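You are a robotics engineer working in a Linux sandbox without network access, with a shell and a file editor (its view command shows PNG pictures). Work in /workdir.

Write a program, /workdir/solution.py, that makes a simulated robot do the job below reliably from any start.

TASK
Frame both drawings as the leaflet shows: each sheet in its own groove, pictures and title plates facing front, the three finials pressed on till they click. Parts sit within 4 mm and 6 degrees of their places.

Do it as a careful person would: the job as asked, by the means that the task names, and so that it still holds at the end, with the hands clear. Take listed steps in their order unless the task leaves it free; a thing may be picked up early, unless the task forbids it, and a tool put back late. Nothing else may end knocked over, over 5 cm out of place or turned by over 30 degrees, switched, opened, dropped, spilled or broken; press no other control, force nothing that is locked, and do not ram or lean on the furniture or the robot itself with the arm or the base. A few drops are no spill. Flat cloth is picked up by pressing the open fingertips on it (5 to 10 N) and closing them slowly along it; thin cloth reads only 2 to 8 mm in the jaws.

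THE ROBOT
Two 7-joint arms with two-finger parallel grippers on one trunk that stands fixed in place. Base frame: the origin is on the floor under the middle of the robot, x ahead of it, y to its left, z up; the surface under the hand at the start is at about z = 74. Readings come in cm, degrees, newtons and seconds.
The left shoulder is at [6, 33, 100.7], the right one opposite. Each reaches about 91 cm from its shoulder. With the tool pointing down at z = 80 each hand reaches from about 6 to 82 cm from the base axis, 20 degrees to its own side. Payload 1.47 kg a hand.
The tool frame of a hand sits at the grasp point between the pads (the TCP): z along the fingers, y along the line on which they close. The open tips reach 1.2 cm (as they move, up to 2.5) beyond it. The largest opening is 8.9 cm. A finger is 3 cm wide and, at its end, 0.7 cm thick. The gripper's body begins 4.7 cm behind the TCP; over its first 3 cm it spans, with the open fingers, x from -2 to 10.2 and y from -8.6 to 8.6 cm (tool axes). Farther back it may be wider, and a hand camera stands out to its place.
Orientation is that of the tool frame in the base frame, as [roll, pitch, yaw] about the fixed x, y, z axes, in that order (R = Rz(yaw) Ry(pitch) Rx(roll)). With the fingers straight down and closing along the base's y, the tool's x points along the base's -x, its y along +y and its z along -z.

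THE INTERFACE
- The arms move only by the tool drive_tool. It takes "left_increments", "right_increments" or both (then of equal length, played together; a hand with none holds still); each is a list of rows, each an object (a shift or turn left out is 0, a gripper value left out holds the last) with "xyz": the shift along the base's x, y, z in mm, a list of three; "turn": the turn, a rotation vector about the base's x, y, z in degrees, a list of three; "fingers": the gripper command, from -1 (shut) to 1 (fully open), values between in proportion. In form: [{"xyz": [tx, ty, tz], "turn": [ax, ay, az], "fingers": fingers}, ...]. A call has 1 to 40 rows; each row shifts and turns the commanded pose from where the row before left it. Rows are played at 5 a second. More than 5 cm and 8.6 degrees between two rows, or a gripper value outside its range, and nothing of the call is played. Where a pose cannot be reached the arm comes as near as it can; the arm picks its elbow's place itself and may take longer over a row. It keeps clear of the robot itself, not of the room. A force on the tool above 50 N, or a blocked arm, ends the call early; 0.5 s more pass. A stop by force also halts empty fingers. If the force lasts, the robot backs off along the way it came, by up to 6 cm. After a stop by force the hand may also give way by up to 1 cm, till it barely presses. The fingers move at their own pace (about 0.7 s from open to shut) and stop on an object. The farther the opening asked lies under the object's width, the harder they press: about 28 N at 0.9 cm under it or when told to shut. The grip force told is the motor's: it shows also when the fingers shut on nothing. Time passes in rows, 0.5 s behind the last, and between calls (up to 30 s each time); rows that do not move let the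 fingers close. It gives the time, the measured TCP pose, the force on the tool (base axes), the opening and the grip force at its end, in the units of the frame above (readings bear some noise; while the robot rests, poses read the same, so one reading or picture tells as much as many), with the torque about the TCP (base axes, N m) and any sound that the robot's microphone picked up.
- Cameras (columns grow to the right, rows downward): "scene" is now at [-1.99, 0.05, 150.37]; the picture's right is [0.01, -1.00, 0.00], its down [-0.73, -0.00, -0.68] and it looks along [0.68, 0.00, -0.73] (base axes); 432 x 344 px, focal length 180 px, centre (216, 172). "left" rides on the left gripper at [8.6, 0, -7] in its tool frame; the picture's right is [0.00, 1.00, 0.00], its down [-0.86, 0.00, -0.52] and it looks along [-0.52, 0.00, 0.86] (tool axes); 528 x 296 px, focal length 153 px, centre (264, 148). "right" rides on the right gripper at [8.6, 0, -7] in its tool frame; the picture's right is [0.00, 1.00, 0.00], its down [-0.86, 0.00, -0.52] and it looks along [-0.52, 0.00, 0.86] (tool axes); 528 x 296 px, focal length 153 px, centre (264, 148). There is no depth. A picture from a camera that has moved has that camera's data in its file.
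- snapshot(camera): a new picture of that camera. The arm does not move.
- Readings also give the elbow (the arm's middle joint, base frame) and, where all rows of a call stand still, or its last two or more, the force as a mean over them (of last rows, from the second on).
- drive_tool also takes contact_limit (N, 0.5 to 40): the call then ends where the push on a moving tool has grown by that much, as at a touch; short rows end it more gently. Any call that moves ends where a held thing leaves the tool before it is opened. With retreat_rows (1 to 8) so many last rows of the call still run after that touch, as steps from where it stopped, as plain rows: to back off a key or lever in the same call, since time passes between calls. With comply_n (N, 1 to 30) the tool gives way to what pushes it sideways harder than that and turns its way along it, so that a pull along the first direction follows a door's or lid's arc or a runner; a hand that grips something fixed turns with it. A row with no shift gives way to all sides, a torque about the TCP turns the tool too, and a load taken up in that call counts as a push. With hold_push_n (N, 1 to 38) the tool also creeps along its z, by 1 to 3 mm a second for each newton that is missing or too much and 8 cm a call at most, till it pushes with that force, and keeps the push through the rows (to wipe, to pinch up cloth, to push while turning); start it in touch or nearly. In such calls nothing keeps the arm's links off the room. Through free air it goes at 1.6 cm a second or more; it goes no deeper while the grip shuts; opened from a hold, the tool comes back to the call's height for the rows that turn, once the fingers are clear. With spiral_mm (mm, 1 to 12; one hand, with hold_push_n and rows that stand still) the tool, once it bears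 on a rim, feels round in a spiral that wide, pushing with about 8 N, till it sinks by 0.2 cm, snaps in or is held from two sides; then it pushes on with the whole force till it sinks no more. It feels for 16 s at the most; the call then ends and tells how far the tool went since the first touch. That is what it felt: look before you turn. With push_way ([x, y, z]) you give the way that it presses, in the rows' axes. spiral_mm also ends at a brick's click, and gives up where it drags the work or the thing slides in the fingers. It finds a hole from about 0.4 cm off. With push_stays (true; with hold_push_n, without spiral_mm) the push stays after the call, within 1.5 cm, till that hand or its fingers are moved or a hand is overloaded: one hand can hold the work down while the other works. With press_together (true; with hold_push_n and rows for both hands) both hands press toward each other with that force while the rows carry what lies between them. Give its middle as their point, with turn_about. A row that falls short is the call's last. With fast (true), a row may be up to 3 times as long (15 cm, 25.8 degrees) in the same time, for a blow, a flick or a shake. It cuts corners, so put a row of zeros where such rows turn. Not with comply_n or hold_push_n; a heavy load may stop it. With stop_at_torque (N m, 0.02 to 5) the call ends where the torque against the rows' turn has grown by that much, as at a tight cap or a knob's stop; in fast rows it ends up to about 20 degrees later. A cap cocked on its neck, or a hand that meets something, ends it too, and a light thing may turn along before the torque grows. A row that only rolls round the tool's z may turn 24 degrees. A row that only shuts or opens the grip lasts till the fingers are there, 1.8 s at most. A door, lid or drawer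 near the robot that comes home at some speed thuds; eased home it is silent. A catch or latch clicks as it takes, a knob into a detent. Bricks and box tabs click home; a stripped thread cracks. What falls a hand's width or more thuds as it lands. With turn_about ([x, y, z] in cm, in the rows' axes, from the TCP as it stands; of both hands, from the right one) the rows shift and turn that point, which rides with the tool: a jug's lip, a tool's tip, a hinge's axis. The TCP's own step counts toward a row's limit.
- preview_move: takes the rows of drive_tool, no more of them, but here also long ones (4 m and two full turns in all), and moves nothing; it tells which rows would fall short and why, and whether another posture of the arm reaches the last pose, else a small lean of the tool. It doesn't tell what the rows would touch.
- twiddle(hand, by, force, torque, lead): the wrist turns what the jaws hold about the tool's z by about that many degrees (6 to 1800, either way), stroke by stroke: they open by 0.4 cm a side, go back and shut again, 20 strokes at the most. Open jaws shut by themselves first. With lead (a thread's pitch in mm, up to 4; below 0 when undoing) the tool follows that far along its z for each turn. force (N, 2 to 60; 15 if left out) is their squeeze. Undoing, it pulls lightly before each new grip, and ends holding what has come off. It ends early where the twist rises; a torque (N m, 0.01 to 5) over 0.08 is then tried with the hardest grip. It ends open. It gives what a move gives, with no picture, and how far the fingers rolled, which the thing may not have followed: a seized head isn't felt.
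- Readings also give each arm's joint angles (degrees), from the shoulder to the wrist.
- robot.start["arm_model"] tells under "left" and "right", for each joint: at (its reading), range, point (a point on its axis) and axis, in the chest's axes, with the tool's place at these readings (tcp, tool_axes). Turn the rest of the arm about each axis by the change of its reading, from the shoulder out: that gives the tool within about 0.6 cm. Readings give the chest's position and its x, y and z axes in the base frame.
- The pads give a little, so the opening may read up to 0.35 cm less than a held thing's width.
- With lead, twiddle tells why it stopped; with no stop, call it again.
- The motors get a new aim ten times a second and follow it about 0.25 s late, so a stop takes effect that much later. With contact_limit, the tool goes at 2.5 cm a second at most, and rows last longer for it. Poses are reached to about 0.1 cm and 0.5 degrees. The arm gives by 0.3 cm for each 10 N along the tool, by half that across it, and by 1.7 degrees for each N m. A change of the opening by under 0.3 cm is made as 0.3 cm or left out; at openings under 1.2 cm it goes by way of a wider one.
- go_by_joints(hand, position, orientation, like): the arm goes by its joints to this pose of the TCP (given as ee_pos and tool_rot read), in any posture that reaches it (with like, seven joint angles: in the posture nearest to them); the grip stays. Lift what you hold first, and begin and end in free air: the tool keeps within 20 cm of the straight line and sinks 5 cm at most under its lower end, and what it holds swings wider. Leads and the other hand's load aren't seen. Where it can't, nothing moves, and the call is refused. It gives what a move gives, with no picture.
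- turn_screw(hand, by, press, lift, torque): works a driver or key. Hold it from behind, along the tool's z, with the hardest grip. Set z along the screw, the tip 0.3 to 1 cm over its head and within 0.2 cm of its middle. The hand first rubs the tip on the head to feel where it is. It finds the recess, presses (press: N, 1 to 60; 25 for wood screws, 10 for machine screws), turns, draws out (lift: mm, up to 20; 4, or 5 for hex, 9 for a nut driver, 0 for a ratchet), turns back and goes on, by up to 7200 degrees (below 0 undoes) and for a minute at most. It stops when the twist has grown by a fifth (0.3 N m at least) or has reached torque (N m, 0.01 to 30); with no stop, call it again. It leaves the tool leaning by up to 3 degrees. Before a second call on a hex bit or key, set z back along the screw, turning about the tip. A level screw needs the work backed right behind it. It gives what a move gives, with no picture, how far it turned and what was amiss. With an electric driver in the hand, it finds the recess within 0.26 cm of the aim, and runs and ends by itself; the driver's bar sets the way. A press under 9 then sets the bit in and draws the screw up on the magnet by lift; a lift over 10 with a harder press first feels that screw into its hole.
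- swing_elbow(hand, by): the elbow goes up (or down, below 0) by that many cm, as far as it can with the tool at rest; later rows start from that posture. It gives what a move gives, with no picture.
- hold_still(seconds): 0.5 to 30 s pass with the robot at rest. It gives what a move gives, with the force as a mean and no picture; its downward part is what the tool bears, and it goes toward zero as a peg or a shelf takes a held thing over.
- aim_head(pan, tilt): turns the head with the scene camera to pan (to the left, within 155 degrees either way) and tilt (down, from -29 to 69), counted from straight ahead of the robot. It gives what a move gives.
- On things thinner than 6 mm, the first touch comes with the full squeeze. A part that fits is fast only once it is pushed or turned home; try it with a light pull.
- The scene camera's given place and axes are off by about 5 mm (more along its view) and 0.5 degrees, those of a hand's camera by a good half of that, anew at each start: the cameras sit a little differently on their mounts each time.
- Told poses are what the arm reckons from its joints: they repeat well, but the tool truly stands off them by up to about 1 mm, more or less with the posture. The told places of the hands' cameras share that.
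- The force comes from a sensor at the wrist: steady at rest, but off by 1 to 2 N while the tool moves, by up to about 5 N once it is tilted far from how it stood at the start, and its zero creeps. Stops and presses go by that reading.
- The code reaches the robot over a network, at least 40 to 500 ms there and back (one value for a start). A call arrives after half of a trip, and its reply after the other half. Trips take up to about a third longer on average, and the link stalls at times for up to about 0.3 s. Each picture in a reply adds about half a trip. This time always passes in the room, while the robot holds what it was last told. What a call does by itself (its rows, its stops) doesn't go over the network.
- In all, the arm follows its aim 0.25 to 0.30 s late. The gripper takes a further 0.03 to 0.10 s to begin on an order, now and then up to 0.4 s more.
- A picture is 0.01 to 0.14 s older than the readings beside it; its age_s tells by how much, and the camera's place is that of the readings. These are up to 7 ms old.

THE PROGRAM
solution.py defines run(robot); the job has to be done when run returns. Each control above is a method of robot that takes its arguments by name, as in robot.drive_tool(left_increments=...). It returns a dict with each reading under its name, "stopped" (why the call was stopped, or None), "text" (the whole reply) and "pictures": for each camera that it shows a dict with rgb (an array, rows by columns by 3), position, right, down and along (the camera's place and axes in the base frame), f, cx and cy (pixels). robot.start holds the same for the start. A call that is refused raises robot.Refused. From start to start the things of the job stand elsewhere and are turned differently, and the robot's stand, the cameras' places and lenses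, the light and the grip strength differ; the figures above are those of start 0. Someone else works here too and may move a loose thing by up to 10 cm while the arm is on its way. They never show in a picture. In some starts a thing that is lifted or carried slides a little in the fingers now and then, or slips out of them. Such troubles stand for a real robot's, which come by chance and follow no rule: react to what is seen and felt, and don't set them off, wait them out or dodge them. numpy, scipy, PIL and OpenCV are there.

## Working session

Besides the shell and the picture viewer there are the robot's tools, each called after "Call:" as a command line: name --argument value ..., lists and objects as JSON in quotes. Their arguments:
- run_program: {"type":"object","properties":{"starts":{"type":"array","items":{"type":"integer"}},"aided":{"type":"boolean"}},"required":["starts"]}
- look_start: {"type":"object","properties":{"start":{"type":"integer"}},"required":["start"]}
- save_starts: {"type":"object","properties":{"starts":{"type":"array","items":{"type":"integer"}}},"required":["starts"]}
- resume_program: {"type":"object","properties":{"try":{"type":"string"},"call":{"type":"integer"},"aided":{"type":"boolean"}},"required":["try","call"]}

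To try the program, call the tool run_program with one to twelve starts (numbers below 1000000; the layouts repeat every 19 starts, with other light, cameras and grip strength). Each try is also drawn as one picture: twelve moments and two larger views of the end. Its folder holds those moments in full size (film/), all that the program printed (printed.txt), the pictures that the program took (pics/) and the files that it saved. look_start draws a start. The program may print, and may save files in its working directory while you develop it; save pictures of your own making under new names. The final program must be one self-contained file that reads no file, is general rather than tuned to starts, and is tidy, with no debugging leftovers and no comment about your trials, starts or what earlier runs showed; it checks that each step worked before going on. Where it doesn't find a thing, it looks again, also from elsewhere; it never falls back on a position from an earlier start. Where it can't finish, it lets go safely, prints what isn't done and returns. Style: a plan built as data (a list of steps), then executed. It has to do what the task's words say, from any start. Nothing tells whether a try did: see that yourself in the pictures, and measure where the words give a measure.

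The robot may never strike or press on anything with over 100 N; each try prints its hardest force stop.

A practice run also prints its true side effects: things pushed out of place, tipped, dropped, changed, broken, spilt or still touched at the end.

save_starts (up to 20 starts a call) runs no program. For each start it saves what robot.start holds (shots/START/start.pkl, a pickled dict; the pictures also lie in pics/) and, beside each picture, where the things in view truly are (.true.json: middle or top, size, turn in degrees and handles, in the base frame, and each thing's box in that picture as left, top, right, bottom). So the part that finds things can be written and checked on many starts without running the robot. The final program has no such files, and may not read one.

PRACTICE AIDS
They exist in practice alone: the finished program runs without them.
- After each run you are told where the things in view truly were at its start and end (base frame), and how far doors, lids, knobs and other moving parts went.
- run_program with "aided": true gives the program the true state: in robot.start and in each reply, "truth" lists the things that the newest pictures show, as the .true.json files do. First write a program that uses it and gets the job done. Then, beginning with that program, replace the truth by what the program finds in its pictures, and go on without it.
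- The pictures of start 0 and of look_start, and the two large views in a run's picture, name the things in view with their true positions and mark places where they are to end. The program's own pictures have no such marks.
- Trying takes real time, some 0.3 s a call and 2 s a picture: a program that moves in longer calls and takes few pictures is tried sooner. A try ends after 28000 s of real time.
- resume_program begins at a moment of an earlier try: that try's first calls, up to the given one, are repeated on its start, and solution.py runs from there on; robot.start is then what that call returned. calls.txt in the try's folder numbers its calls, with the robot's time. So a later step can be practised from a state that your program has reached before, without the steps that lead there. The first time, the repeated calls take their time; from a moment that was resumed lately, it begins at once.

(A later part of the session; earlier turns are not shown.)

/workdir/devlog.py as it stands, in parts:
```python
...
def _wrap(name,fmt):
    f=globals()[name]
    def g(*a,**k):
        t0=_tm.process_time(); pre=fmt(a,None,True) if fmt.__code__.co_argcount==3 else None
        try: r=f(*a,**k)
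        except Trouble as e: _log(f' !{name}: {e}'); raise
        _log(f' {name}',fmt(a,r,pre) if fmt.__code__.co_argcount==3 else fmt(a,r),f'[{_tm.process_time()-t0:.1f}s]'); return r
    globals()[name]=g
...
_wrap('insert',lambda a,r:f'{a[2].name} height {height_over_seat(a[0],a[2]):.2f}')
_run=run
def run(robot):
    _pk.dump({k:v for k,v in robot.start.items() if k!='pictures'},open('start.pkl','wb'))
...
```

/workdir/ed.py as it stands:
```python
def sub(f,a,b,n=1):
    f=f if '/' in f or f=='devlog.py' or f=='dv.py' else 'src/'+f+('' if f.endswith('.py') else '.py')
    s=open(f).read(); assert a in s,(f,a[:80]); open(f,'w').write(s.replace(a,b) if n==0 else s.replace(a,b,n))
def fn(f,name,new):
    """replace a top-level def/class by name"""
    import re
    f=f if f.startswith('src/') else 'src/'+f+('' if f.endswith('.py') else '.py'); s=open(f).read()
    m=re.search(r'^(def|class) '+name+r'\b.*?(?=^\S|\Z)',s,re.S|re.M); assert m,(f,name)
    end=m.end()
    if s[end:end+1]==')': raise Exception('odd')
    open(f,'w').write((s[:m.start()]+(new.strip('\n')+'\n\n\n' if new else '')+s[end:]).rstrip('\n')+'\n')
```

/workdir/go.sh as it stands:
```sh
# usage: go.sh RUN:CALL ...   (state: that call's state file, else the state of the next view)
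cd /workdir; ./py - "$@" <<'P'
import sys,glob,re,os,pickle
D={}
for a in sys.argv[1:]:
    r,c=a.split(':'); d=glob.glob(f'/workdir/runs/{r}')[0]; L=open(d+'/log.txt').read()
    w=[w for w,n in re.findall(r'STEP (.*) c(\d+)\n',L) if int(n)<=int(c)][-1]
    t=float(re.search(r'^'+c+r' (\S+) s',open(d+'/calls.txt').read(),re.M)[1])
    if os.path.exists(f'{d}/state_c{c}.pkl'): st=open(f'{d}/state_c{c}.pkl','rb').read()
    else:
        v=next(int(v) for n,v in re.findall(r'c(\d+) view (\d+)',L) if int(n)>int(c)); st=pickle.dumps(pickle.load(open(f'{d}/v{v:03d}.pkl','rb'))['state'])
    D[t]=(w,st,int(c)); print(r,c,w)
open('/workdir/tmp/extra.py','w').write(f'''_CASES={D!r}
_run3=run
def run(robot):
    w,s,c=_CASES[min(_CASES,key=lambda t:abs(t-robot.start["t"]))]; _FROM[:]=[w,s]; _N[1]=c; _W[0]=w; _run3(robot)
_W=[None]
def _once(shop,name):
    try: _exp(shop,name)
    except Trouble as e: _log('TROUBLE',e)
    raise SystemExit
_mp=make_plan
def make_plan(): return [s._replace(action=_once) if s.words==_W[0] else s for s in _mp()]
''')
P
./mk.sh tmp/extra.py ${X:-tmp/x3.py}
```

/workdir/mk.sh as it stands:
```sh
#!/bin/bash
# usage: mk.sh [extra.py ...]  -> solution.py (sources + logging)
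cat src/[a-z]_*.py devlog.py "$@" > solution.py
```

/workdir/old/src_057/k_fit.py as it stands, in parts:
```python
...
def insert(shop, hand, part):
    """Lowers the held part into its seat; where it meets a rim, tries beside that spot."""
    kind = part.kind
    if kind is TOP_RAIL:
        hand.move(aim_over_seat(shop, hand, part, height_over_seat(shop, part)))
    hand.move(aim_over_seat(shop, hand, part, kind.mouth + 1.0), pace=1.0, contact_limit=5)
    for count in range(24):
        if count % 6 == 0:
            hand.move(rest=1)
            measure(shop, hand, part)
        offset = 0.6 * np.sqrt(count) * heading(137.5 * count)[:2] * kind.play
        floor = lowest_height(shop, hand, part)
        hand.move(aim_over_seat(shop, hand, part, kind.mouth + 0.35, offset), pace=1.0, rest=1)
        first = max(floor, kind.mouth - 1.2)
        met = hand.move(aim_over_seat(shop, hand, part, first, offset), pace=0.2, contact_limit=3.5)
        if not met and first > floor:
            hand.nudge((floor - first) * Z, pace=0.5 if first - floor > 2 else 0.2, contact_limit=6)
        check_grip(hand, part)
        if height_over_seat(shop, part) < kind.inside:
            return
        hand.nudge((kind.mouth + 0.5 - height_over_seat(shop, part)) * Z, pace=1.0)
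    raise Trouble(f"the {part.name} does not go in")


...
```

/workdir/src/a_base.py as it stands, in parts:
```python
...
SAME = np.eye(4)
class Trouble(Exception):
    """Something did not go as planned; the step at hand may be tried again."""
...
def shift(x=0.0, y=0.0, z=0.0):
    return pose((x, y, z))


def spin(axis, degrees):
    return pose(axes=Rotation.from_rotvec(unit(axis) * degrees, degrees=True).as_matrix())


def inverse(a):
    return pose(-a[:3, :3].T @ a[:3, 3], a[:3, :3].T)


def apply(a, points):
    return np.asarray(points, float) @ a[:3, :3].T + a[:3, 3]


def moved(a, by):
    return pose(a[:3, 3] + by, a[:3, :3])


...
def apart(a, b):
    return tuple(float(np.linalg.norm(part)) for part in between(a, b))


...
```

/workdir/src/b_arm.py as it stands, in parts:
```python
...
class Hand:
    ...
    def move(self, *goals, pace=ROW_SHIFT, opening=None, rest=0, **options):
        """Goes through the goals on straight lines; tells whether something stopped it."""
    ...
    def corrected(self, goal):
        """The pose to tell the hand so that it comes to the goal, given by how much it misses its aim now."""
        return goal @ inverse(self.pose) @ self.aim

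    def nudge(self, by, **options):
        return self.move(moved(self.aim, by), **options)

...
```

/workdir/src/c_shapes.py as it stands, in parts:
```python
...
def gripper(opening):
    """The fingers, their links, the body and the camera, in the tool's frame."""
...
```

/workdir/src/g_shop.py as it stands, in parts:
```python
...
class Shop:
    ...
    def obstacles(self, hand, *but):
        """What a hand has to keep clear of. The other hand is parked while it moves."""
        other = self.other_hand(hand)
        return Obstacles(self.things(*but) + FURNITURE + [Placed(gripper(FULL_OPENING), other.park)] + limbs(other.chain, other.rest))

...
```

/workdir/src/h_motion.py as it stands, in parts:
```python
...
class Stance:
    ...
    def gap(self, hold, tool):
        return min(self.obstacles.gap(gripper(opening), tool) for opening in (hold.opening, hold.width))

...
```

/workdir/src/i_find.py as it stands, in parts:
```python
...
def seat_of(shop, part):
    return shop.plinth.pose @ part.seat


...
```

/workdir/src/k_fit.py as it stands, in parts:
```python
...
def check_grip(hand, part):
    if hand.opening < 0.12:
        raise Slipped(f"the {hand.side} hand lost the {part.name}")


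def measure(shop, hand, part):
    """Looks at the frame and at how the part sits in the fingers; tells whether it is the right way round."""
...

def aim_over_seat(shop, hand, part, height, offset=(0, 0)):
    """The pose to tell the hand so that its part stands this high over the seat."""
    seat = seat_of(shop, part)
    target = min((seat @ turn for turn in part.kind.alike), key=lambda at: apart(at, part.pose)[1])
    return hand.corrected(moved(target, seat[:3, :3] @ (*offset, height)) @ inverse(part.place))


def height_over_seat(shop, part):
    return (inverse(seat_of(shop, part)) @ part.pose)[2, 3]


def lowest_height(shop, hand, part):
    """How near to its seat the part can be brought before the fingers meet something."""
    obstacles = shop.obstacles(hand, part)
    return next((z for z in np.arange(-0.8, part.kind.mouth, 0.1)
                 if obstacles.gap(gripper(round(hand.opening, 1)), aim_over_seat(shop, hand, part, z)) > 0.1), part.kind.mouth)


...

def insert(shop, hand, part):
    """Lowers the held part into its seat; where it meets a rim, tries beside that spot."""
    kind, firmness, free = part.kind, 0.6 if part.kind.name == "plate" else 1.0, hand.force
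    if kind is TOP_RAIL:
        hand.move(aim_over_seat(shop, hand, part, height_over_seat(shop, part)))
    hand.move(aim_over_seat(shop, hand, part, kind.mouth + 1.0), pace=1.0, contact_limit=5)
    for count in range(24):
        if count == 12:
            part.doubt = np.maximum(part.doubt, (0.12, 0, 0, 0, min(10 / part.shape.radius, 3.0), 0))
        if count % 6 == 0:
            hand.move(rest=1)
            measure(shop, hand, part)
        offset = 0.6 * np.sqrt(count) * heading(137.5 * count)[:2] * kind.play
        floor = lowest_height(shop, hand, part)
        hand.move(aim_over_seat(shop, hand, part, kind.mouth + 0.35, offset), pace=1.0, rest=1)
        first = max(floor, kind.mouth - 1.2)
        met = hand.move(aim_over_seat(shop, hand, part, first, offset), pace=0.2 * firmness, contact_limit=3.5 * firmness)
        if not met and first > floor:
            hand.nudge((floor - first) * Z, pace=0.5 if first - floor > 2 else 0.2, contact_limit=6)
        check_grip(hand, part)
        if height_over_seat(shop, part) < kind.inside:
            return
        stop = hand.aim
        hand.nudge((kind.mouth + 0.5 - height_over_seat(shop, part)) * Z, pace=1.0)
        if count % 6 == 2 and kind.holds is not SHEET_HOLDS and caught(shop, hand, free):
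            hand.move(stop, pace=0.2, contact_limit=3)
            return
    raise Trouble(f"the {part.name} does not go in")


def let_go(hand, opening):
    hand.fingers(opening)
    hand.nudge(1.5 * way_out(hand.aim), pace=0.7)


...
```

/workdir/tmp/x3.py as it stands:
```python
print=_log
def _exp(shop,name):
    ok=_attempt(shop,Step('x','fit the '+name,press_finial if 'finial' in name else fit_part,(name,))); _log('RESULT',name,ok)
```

```bash
cd /workdir && mkdir -p old && cp -r src old/src_074 && ./py - <<'E'
from ed import *
fn('k_fit','aim_over_seat','''
def aim_over_seat(shop, hand, part, height, offset=(0, 0), tilt=SAME):
    """The pose to tell the hand so that its part stands this high over the seat."""
    seat = seat_of(shop, part)
    target = min((seat @ turn for turn in part.kind.alike), key=lambda at: apart(at, part.pose)[1])
    return hand.corrected(moved(target @ tilt, seat[:3, :3] @ (*offset, height)) @ inverse(part.place))
''')
sub('k_fit','''    kind, firmness, free = part.kind, 0.6 if part.kind.name == "plate" else 1.0, hand.force
''','''    kind, free = part.kind, hand.force
''')
sub('k_fit','pace=0.2 * firmness, contact_limit=3.5 * firmness)','pace=0.2, contact_limit=3.5)')
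sub('k_fit','''def let_go(hand, opening):''','''def insert_plate(shop, hand, part):
    """Puts a plate in corner first: the corner feels for the slot and slides to its end, and the plate tilts down after it."""
    seat, mouth = seat_of(shop, part), part.kind.mouth
    way = np.sign(apply(inverse(seat), hand.chain.points[0])[0])
    corner = shift(way * part.shape.high[0], 0, part.shape.low[2])
    tilt = corner @ spin(Y, 7 * way) @ inverse(corner)

    def poke(height, across):
        hand.move(moved(hand.aim, 0.3 * Z), aim_over_seat(shop, hand, part, height, (-0.45 * way, across), tilt), pace=1.0, rest=1)
        hand.nudge(-1.3 * Z, pace=0.12, contact_limit=2.1)
        check_grip(hand, part)
        return height_over_seat(shop, part) - tilt[2, 3]

    for _ in range(3):
        hand.move(aim_over_seat(shop, hand, part, mouth + 1.0), pace=1.0, rest=1, contact_limit=5)
        measure(shop, hand, part)
        rim = poke(mouth + 0.7, -0.6)
        if any(poke(rim + 0.3, across) < rim - 0.3 for across in sorted(np.linspace(-0.4, 0.4, 11), key=abs)):
            hand.move(moved(hand.aim, 0.1 * Z), rest=1)
            hand.nudge(way * seat[:3, 0], pace=0.05, contact_limit=2.1)
            hand.move(hand.aim @ part.place @ inverse(tilt) @ inverse(part.place), pace=0.3, contact_limit=5)
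            hand.nudge(min(lowest_height(shop, hand, part) - height_over_seat(shop, part), -0.1) * Z, pace=0.2, contact_limit=4)
            if height_over_seat(shop, part) < rim - 0.35:
                return
        hand.nudge(Z, pace=1.0)
    raise Trouble(f"the {part.name} does not go in")


def let_go(hand, opening):''')
sub('k_fit','''    insert(shop, hand, part)
    part.place''','''    (insert_plate if part.kind.name == "plate" else insert)(shop, hand, part)
    part.place''')
sub('devlog.py',"_run=run\n","""_wrap('insert_plate',lambda a,r:f'{a[2].name} height {height_over_seat(a[0],a[2]):.2f} gap {a[0].obstacles(a[1],a[2],a[0].plinth).gap(gripper(5.6),a[1].pose):.2f}')
_run=run
""")
E
./go.sh 066_start96:434 066_start99:478 066_start100:432 066_start101:432
```

```text
066_start96 434 fit the left title plate
066_start99 478 fit the left title plate
066_start100 432 fit the left title plate
066_start101 432 fit the left title plate
```

Call:
resume_program --try "066_start96" --call 434

```text
start 96: the program ran to its end; ended at 782 s after 27 calls; force stops 0; side effects: none; picture: runs/075_start96/film.png
truly, at the start (base frame, cm): frame plinth middle [64.6, -6.8, 75.2], turned -65.0 degrees; end post middle [64.0, 19.0, 82.9], turned -90.0 degrees; middle post middle [64.0, 13.2, 82.9], turned -90.0 degrees; end post middle [64.0, -33.0, 82.9], turned 90.0 degrees; glazing pane middle [60.5, 29.0, 81.1], turned -90.0 degrees; window mount middle [55.8, 29.0, 81.2], turned -90.0 degrees; pot study middle [51.5, 29.0, 81.1], turned -90.0 degrees; backing board middle [65.0, 29.0, 81.1], turned -90.0 degrees; gold title plate middle [51.5, 19.0, 76.4], turned -90.0 degrees; glazing pane middle [60.5, -43.0, 81.1], turned -90.0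 degrees; window mount middle [55.8, -43.0, 81.2], turned -90.0 degrees; leaf study middle [51.5, -43.0, 81.1], turned -90.0 degrees; backing board middle [65.0, -43.0, 81.1], turned -90.0 degrees; silver title plate middle [51.5, -33.0, 76.4], turned -90.0 degrees; top rail middle [62.0, -27.1, 77.2], turned 0.0 degrees; finial middle [57.0, 19.0, 77.3], turned -90.0 degrees
truly, at the end (base frame, cm): frame plinth middle [51.9, -7.0, 75.2], turned -90.0 degrees; end post middle [53.2, 5.2, 83.5], turned -90.0 degrees; middle post middle [53.3, -7.0, 83.5], turned -90.0 degrees; end post middle [53.4, -19.2, 83.5], turned 90.0 degrees; glazing pane middle [52.3, -0.9, 83.2], turned -90.0 degrees; window mount middle [53.0, -0.8, 83.2], turned -90.0 degrees; pot study middle [53.6, -0.9, 83.2], turned -90.0 degrees; backing board middle [54.2, -0.9, 83.2], turned -90.0 degrees; gold title plate middle [48.8, -1.0, 76.8], turned -90.0 degrees; glazing pane middle [52.4, -13.1, 83.2], turned -90.0 degrees; window mount middle [53.1, -13.1, 83.2], turned -90.0 degrees; leaf study middle [53.7, -13.1, 83.2], turned -90.0 degrees; silver title plate middle [51.5, -33.0, 76.4], turned -90.0 degrees; top rail middle [53.3, -7.0, 90.6], turned -90.0 degrees; finial middle [53.3, -7.0, 92.7], turned -75.0 degrees; left frame board middle [62.0, 23.0, 75.2], turned -90.0 degrees
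```

Call:
resume_program --try "066_start99" --call 478

```text
start 99: the program ran to its end; ended at 1068 s after 27 calls; force stops 0; side effects: none; picture: runs/076_start99/film.png
truly, at the start (base frame, cm): frame plinth middle [63.1, 2.8, 75.2], turned -90.0 degrees; end post middle [73.1, 57.3, 75.8], turned -98.0 degrees; middle post middle [69.0, 23.2, 82.9], turned -90.0 degrees; end post middle [68.7, -23.3, 82.9], turned 90.0 degrees; glazing pane middle [65.5, 39.0, 81.1], turned -90.0 degrees; window mount middle [60.8, 39.0, 81.2], turned -90.0 degrees; pot study middle [56.5, 39.0, 81.1], turned -90.0 degrees; backing board middle [70.0, 39.0, 81.1], turned -90.0 degrees; gold title plate middle [56.5, 29.0, 76.4], turned -90.0 degrees; glazing pane middle [65.1, -33.3, 81.1], turned -90.0 degrees; window mount middle [60.4, -33.2, 81.2], turned -90.0 degrees; leaf study middle [56.1, -33.2, 81.1], turned -90.0 degrees; backing board middle [69.6, -33.3, 81.1], turned -90.0 degrees; silver title plate middle [56.2, -23.2, 76.4], turned -90.0 degrees; top rail middle [66.7, -17.4, 77.2], turned 0.0 degrees; finial middle [62.0, 29.0, 77.3], turned -90.0 degrees
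truly, at the end (base frame, cm): frame plinth middle [53.9, 3.0, 75.2], turned -90.0 degrees; end post middle [55.3, 15.2, 83.5], turned -91.0 degrees; middle post middle [55.3, 3.0, 83.5], turned -91.0 degrees; end post middle [55.3, -9.2, 83.5], turned 90.0 degrees; glazing pane middle [54.4, 9.1, 83.2], turned -90.0 degrees; window mount middle [55.0, 9.1, 83.2], turned -90.0 degrees; pot study middle [55.6, 9.1, 83.2], turned -90.0 degrees; backing board middle [56.2, 9.1, 83.2], turned -90.0 degrees; gold title plate middle [50.8, 9.1, 76.8], turned -90.0 degrees; glazing pane middle [54.3, -3.1, 83.2], turned -90.0 degrees; window mount middle [55.0, -3.2, 83.2], turned -90.0 degrees; leaf study middle [55.6, -3.1, 83.2], turned -90.0 degrees; backing board middle [56.2, -3.2, 83.2], turned -90.0 degrees; silver title plate middle [56.2, -23.2, 76.4], turned -91.0 degrees; top rail middle [55.3, 3.0, 90.6], turned -90.0 degrees; finial middle [55.3, 15.2, 92.7], turned -90.0 degrees
```

Call:
resume_program --try "066_start101" --call 432

```text
start 101: the program ran to its end; ended at 682 s after 33 calls; force stops 0; side effects: none; picture: runs/077_start101/film.png
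truly, at the start (base frame, cm): frame plinth middle [65.2, 1.5, 75.2], turned -150.0 degrees; end post middle [69.0, 29.0, 82.9], turned -90.0 degrees; middle post middle [69.0, 23.2, 82.9], turned -90.0 degrees; end post middle [69.0, -23.0, 82.9], turned 90.0 degrees; glazing pane middle [65.5, 39.0, 81.1], turned -90.0 degrees; window mount middle [60.8, 39.0, 81.2], turned -90.0 degrees; pot study middle [56.5, 39.0, 81.1], turned -90.0 degrees; backing board middle [70.0, 39.0, 81.1], turned -90.0 degrees; gold title plate middle [56.5, 29.0, 76.4], turned -90.0 degrees; glazing pane middle [65.5, -33.0, 81.1], turned -90.0 degrees; window mount middle [60.8, -33.0, 81.2], turned -90.0 degrees; leaf study middle [56.5, -33.0, 81.1], turned -90.0 degrees; backing board middle [70.0, -33.0, 81.1], turned -90.0 degrees; silver title plate middle [56.5, -23.0, 76.4], turned -90.0 degrees; top rail middle [67.0, -17.1, 77.2], turned 0.0 degrees; finial middle [60.1, 28.1, 76.7], turned 89.0 degrees
truly, at the end (base frame, cm): frame plinth middle [54.0, 2.8, 75.2], turned -91.0 degrees; end post middle [55.6, 15.0, 83.5], turned -91.0 degrees; middle post middle [55.4, 2.8, 83.5], turned -91.0 degrees; end post middle [55.1, -9.4, 83.5], turned 89.0 degrees; glazing pane middle [54.5, 8.9, 83.2], turned -91.0 degrees; window mount middle [55.1, 8.9, 83.2], turned -91.0 degrees; pot study middle [55.8, 8.9, 83.2], turned -91.0 degrees; backing board middle [56.4, 8.9, 83.2], turned -91.0 degrees; gold title plate middle [51.0, 8.9, 76.8], turned -92.0 degrees; glazing pane middle [54.3, -3.2, 83.2], turned -91.0 degrees; window mount middle [55.0, -3.2, 83.2], turned -91.0 degrees; leaf study middle [55.6, -3.2, 83.2], turned -91.0 degrees; backing board middle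 [56.2, -3.3, 83.2], turned -91.0 degrees; silver title plate middle [56.5, -23.0, 76.4], turned -90.0 degrees; top rail middle [55.3, 2.8, 90.6], turned -91.0 degrees; finial middle [55.6, 15.0, 92.7], turned -37.0 degrees
```

```bash
cd /workdir; for d in runs/07[5-7]*; do echo == $d; awk '/measure/{m++} m>=2' $d/log.txt | cut -c1-125; done
```

```text
== runs/075_start96
 measure left title plate moved in tool [ 0.   -0.04  0.02  0.04  0.    0.13] over seat [ 0.07  0.    2.06  0.11 -0.02]  [0.3
   c450 t761.6 drive r n4 [47.27, -0.89, 81.0] F [-0.4, -0.2, -0.2] op 5.6  
   c451 t764.1 drive r n11 [47.26, -0.84, 80.3] F [-0.4, -0.2, 0.4] op 5.6 stopped in row 8 (right hand): the force on t 
   c452 t765.6 drive r n3 [47.81, -0.78, 80.62] F [-0.4, -0.4, -0.3] op 5.6  
   c453 t768.5 drive r n11 [47.86, -0.8, 79.65] F [-0.2, -0.6, 0.5] op 5.6 stopped in row 10 (right hand): the force on  
   c454 t769.8 drive r n2 [47.87, -0.79, 79.75] F [-0.4, -0.4, -0.1] op 5.6  
   c455 t773.7 drive r n20 [47.86, -1.4, 79.73] F [0.1, 0.6, 0.1] op 5.6 stopped in row 15 (right hand): the force on  
   c456 t775.7 drive r n5 [47.91, -1.0, 79.47] F [-0.4, -0.4, -0.1] op 5.6  
   c457 t777.1 drive r n3 [47.88, -0.98, 79.01] F [-0.3, 0.0, 0.2] op 5.6  
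 insert_plate left title plate height -0.04 gap 1.29 [0.5s]
   c458 t778.4 drive r n1 [47.89, -0.99, 78.88] F [-0.2, -0.2, 0.0] op 7.01  
   c459 t779.9 drive r n3 [47.88, -0.97, 80.52] F [-0.3, -0.1, -0.3] op 7.01  
   c460 view 4 right
 anchor plinth share 0.65 len 335 at [52.14 -7.06 76.39] -90.0  [0.3s]
 presence left title plate 0.98 [0.0s]
 seated left title plate share 0.90 len 24 off [ 0.02 -0.03  0.02] 0.7
   c461 t782.1 drive r n2 [47.84, -0.93, 83.46] F [-0.5, -0.4, -0.1] op 7.01  
RESULT left title plate True
calls 461 views 4 cpu 11
== runs/076_start99
 measure left title plate moved in tool [-0.03  0.03 -0.04 -0.02  0.08 -0.01] over seat [-0.   -0.17  2.01 -0.09  0.08]  [0.4
   c494 t1046.2 drive r n4 [49.62, 9.03, 81.15] F [0.2, -0.6, -0.5] op 5.61  
   c495 t1048.6 drive r n11 [49.65, 9.08, 80.55] F [0.1, -0.1, 0.6] op 5.61 stopped in row 7 (right hand): the force on t 
   c496 t1050.3 drive r n3 [50.22, 9.01, 80.91] F [0.6, -0.5, -0.1] op 5.61  
   c497 t1053.3 drive r n11 [50.22, 8.98, 79.92] F [0.4, -0.5, 0.4] op 5.61 stopped in row 10 (right hand): the force on  
   c498 t1054.7 drive r n2 [50.21, 9.01, 80.02] F [-0.1, -0.5, -0.2] op 5.61  
   c499 t1058.6 drive r n20 [50.23, 8.53, 80.06] F [0.5, 0.4, -0.1] op 5.61 stopped in row 15 (right hand): the force on  
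   c500 t1060.6 drive r n5 [50.17, 8.96, 79.72] F [0.7, -0.4, 0.4] op 5.61  
   c501 t1062.0 drive r n3 [50.15, 9.0, 79.71] F [0.5, -0.8, -0.1] op 5.61 stopped in row 2 (right hand): the force on t 
 insert_plate left title plate height 0.61 gap 1.44 [0.5s]
   c502 t1063.3 drive r n1 [50.19, 8.96, 79.73] F [-0.1, -0.7, -0.4] op 7.01  
   c503 t1064.9 drive r n3 [50.22, 8.95, 81.27] F [0.2, -0.3, -0.2] op 7.01  
   c504 view 4 right
 anchor plinth share 0.65 len 387 at [54.07  2.97 76.43] -91.0  [0.2s]
 presence left title plate 0.99 [0.0s]
 seated left title plate share 0.90 len 26 off [ 0.   -0.1   0.09] 0.8
   c505 t1067.7 drive r n4 [50.25, 8.93, 93.23] F [0.3, -0.3, 0.0] op 7.01  
RESULT left title plate True
calls 505 views 4 cpu 11
== runs/077_start101
 measure left title plate moved in tool [-0.03  0.03 -0.04  0.03  0.04  0.02] over seat [-0.11 -0.22  2.16 -0.17 -0.15]  [0.3
   c448 t656.7 drive r n4 [49.83, 9.0, 80.99] F [0.2, 0.4, -0.1] op 5.61  
   c449 t658.8 drive r n11 [49.84, 9.02, 80.43] F [-0.1, 0.4, 0.4] op 5.61 stopped in row 8 (right hand): the force on t 
   c450 t660.0 drive r n3 [50.38, 8.9, 80.66] F [0.1, 0.3, -0.3] op 5.61  
   c451 t661.7 drive r n11 [50.36, 8.9, 80.34] F [-0.3, 0.3, 0.1] op 5.61 stopped in row 6 (right hand): the force on t 
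   c452 t663.1 drive r n3 [50.52, 8.97, 80.77] F [0.1, 0.3, -0.2] op 5.61  
   c453 t664.6 drive r n11 [50.55, 8.95, 80.44] F [0.2, 0.6, 0.2] op 5.61 stopped in row 5 (right hand): the force on t 
   c454 t665.8 drive r n3 [50.35, 8.96, 80.71] F [0.2, 0.4, -0.3] op 5.61  
   c455 t667.6 drive r n11 [50.31, 8.95, 80.27] F [0.0, 0.4, -0.3] op 5.61 stopped in row 6 (right hand): the force on t 
   c456 t668.8 drive r n3 [50.24, 8.95, 80.79] F [0.1, 0.4, -0.2] op 5.61  
   c457 t671.6 drive r n11 [50.26, 8.92, 79.74] F [0.2, 0.2, 0.3] op 5.61 stopped in row 11 (right hand): the force on  
   c458 t672.6 drive r n2 [50.24, 8.93, 79.84] F [0.1, 0.5, -0.2] op 5.61  
   c459 t675.6 drive r n20 [50.23, 8.58, 79.89] F [0.0, 1.4, 0.1] op 5.61 stopped in row 12 (right hand): the force on  
   c460 t677.2 drive r n5 [50.23, 8.98, 79.52] F [0.1, 0.4, -0.1] op 5.61  
   c461 t678.2 drive r n2 [50.22, 8.98, 79.17] F [0.0, 0.4, 0.0] op 5.61  
 insert_plate left title plate height 0.20 gap 1.48 [0.6s]
   c462 t679.2 drive r n1 [50.24, 9.03, 79.2] F [0.1, 0.3, -0.1] op 6.99  
   c463 t680.4 drive r n3 [50.25, 8.99, 80.69] F [0.0, 0.3, -0.3] op 6.99  
   c464 view 4 right
 anchor plinth share 0.65 len 367 at [54.2   2.86 76.4 ] -91.9  [0.2s]
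 presence left title plate 0.95 [0.0s]
 seated left title plate share 0.90 len 26 off [-0.   -0.14  0.16] 1.3
   c465 t682.3 drive r n5 [50.2, 9.08, 93.66] F [0.1, 0.5, -0.1] op 6.99  
RESULT left title plate True
calls 465 views 4 cpu 11
```

```bash
cd /workdir && ./py - <<'E'
from ed import *
sub('k_fit','''            hand.move(hand.aim @ part.place @ inverse(tilt) @ inverse(part.place), pace=0.3, contact_limit=5)
            hand.nudge(min(lowest_height(shop, hand, part) - height_over_seat(shop, part), -0.1) * Z, pace=0.2, contact_limit=4)
            if height_over_seat(shop, part) < rim - 0.35:
                return
''','''            if not hand.move(hand.aim @ part.place @ inverse(tilt) @ inverse(part.place), pace=0.3, contact_limit=5):
                hand.nudge(min(lowest_height(shop, hand, part) - height_over_seat(shop, part), -0.1) * Z, pace=0.2, contact_limit=4)
                if height_over_seat(shop, part) < rim - 0.4:
                    return
''')
E
./mk.sh && cp -r src old/src_078 && python3 -m pyflakes solution.py 2>/dev/null | head
```

```text
(no output)
```

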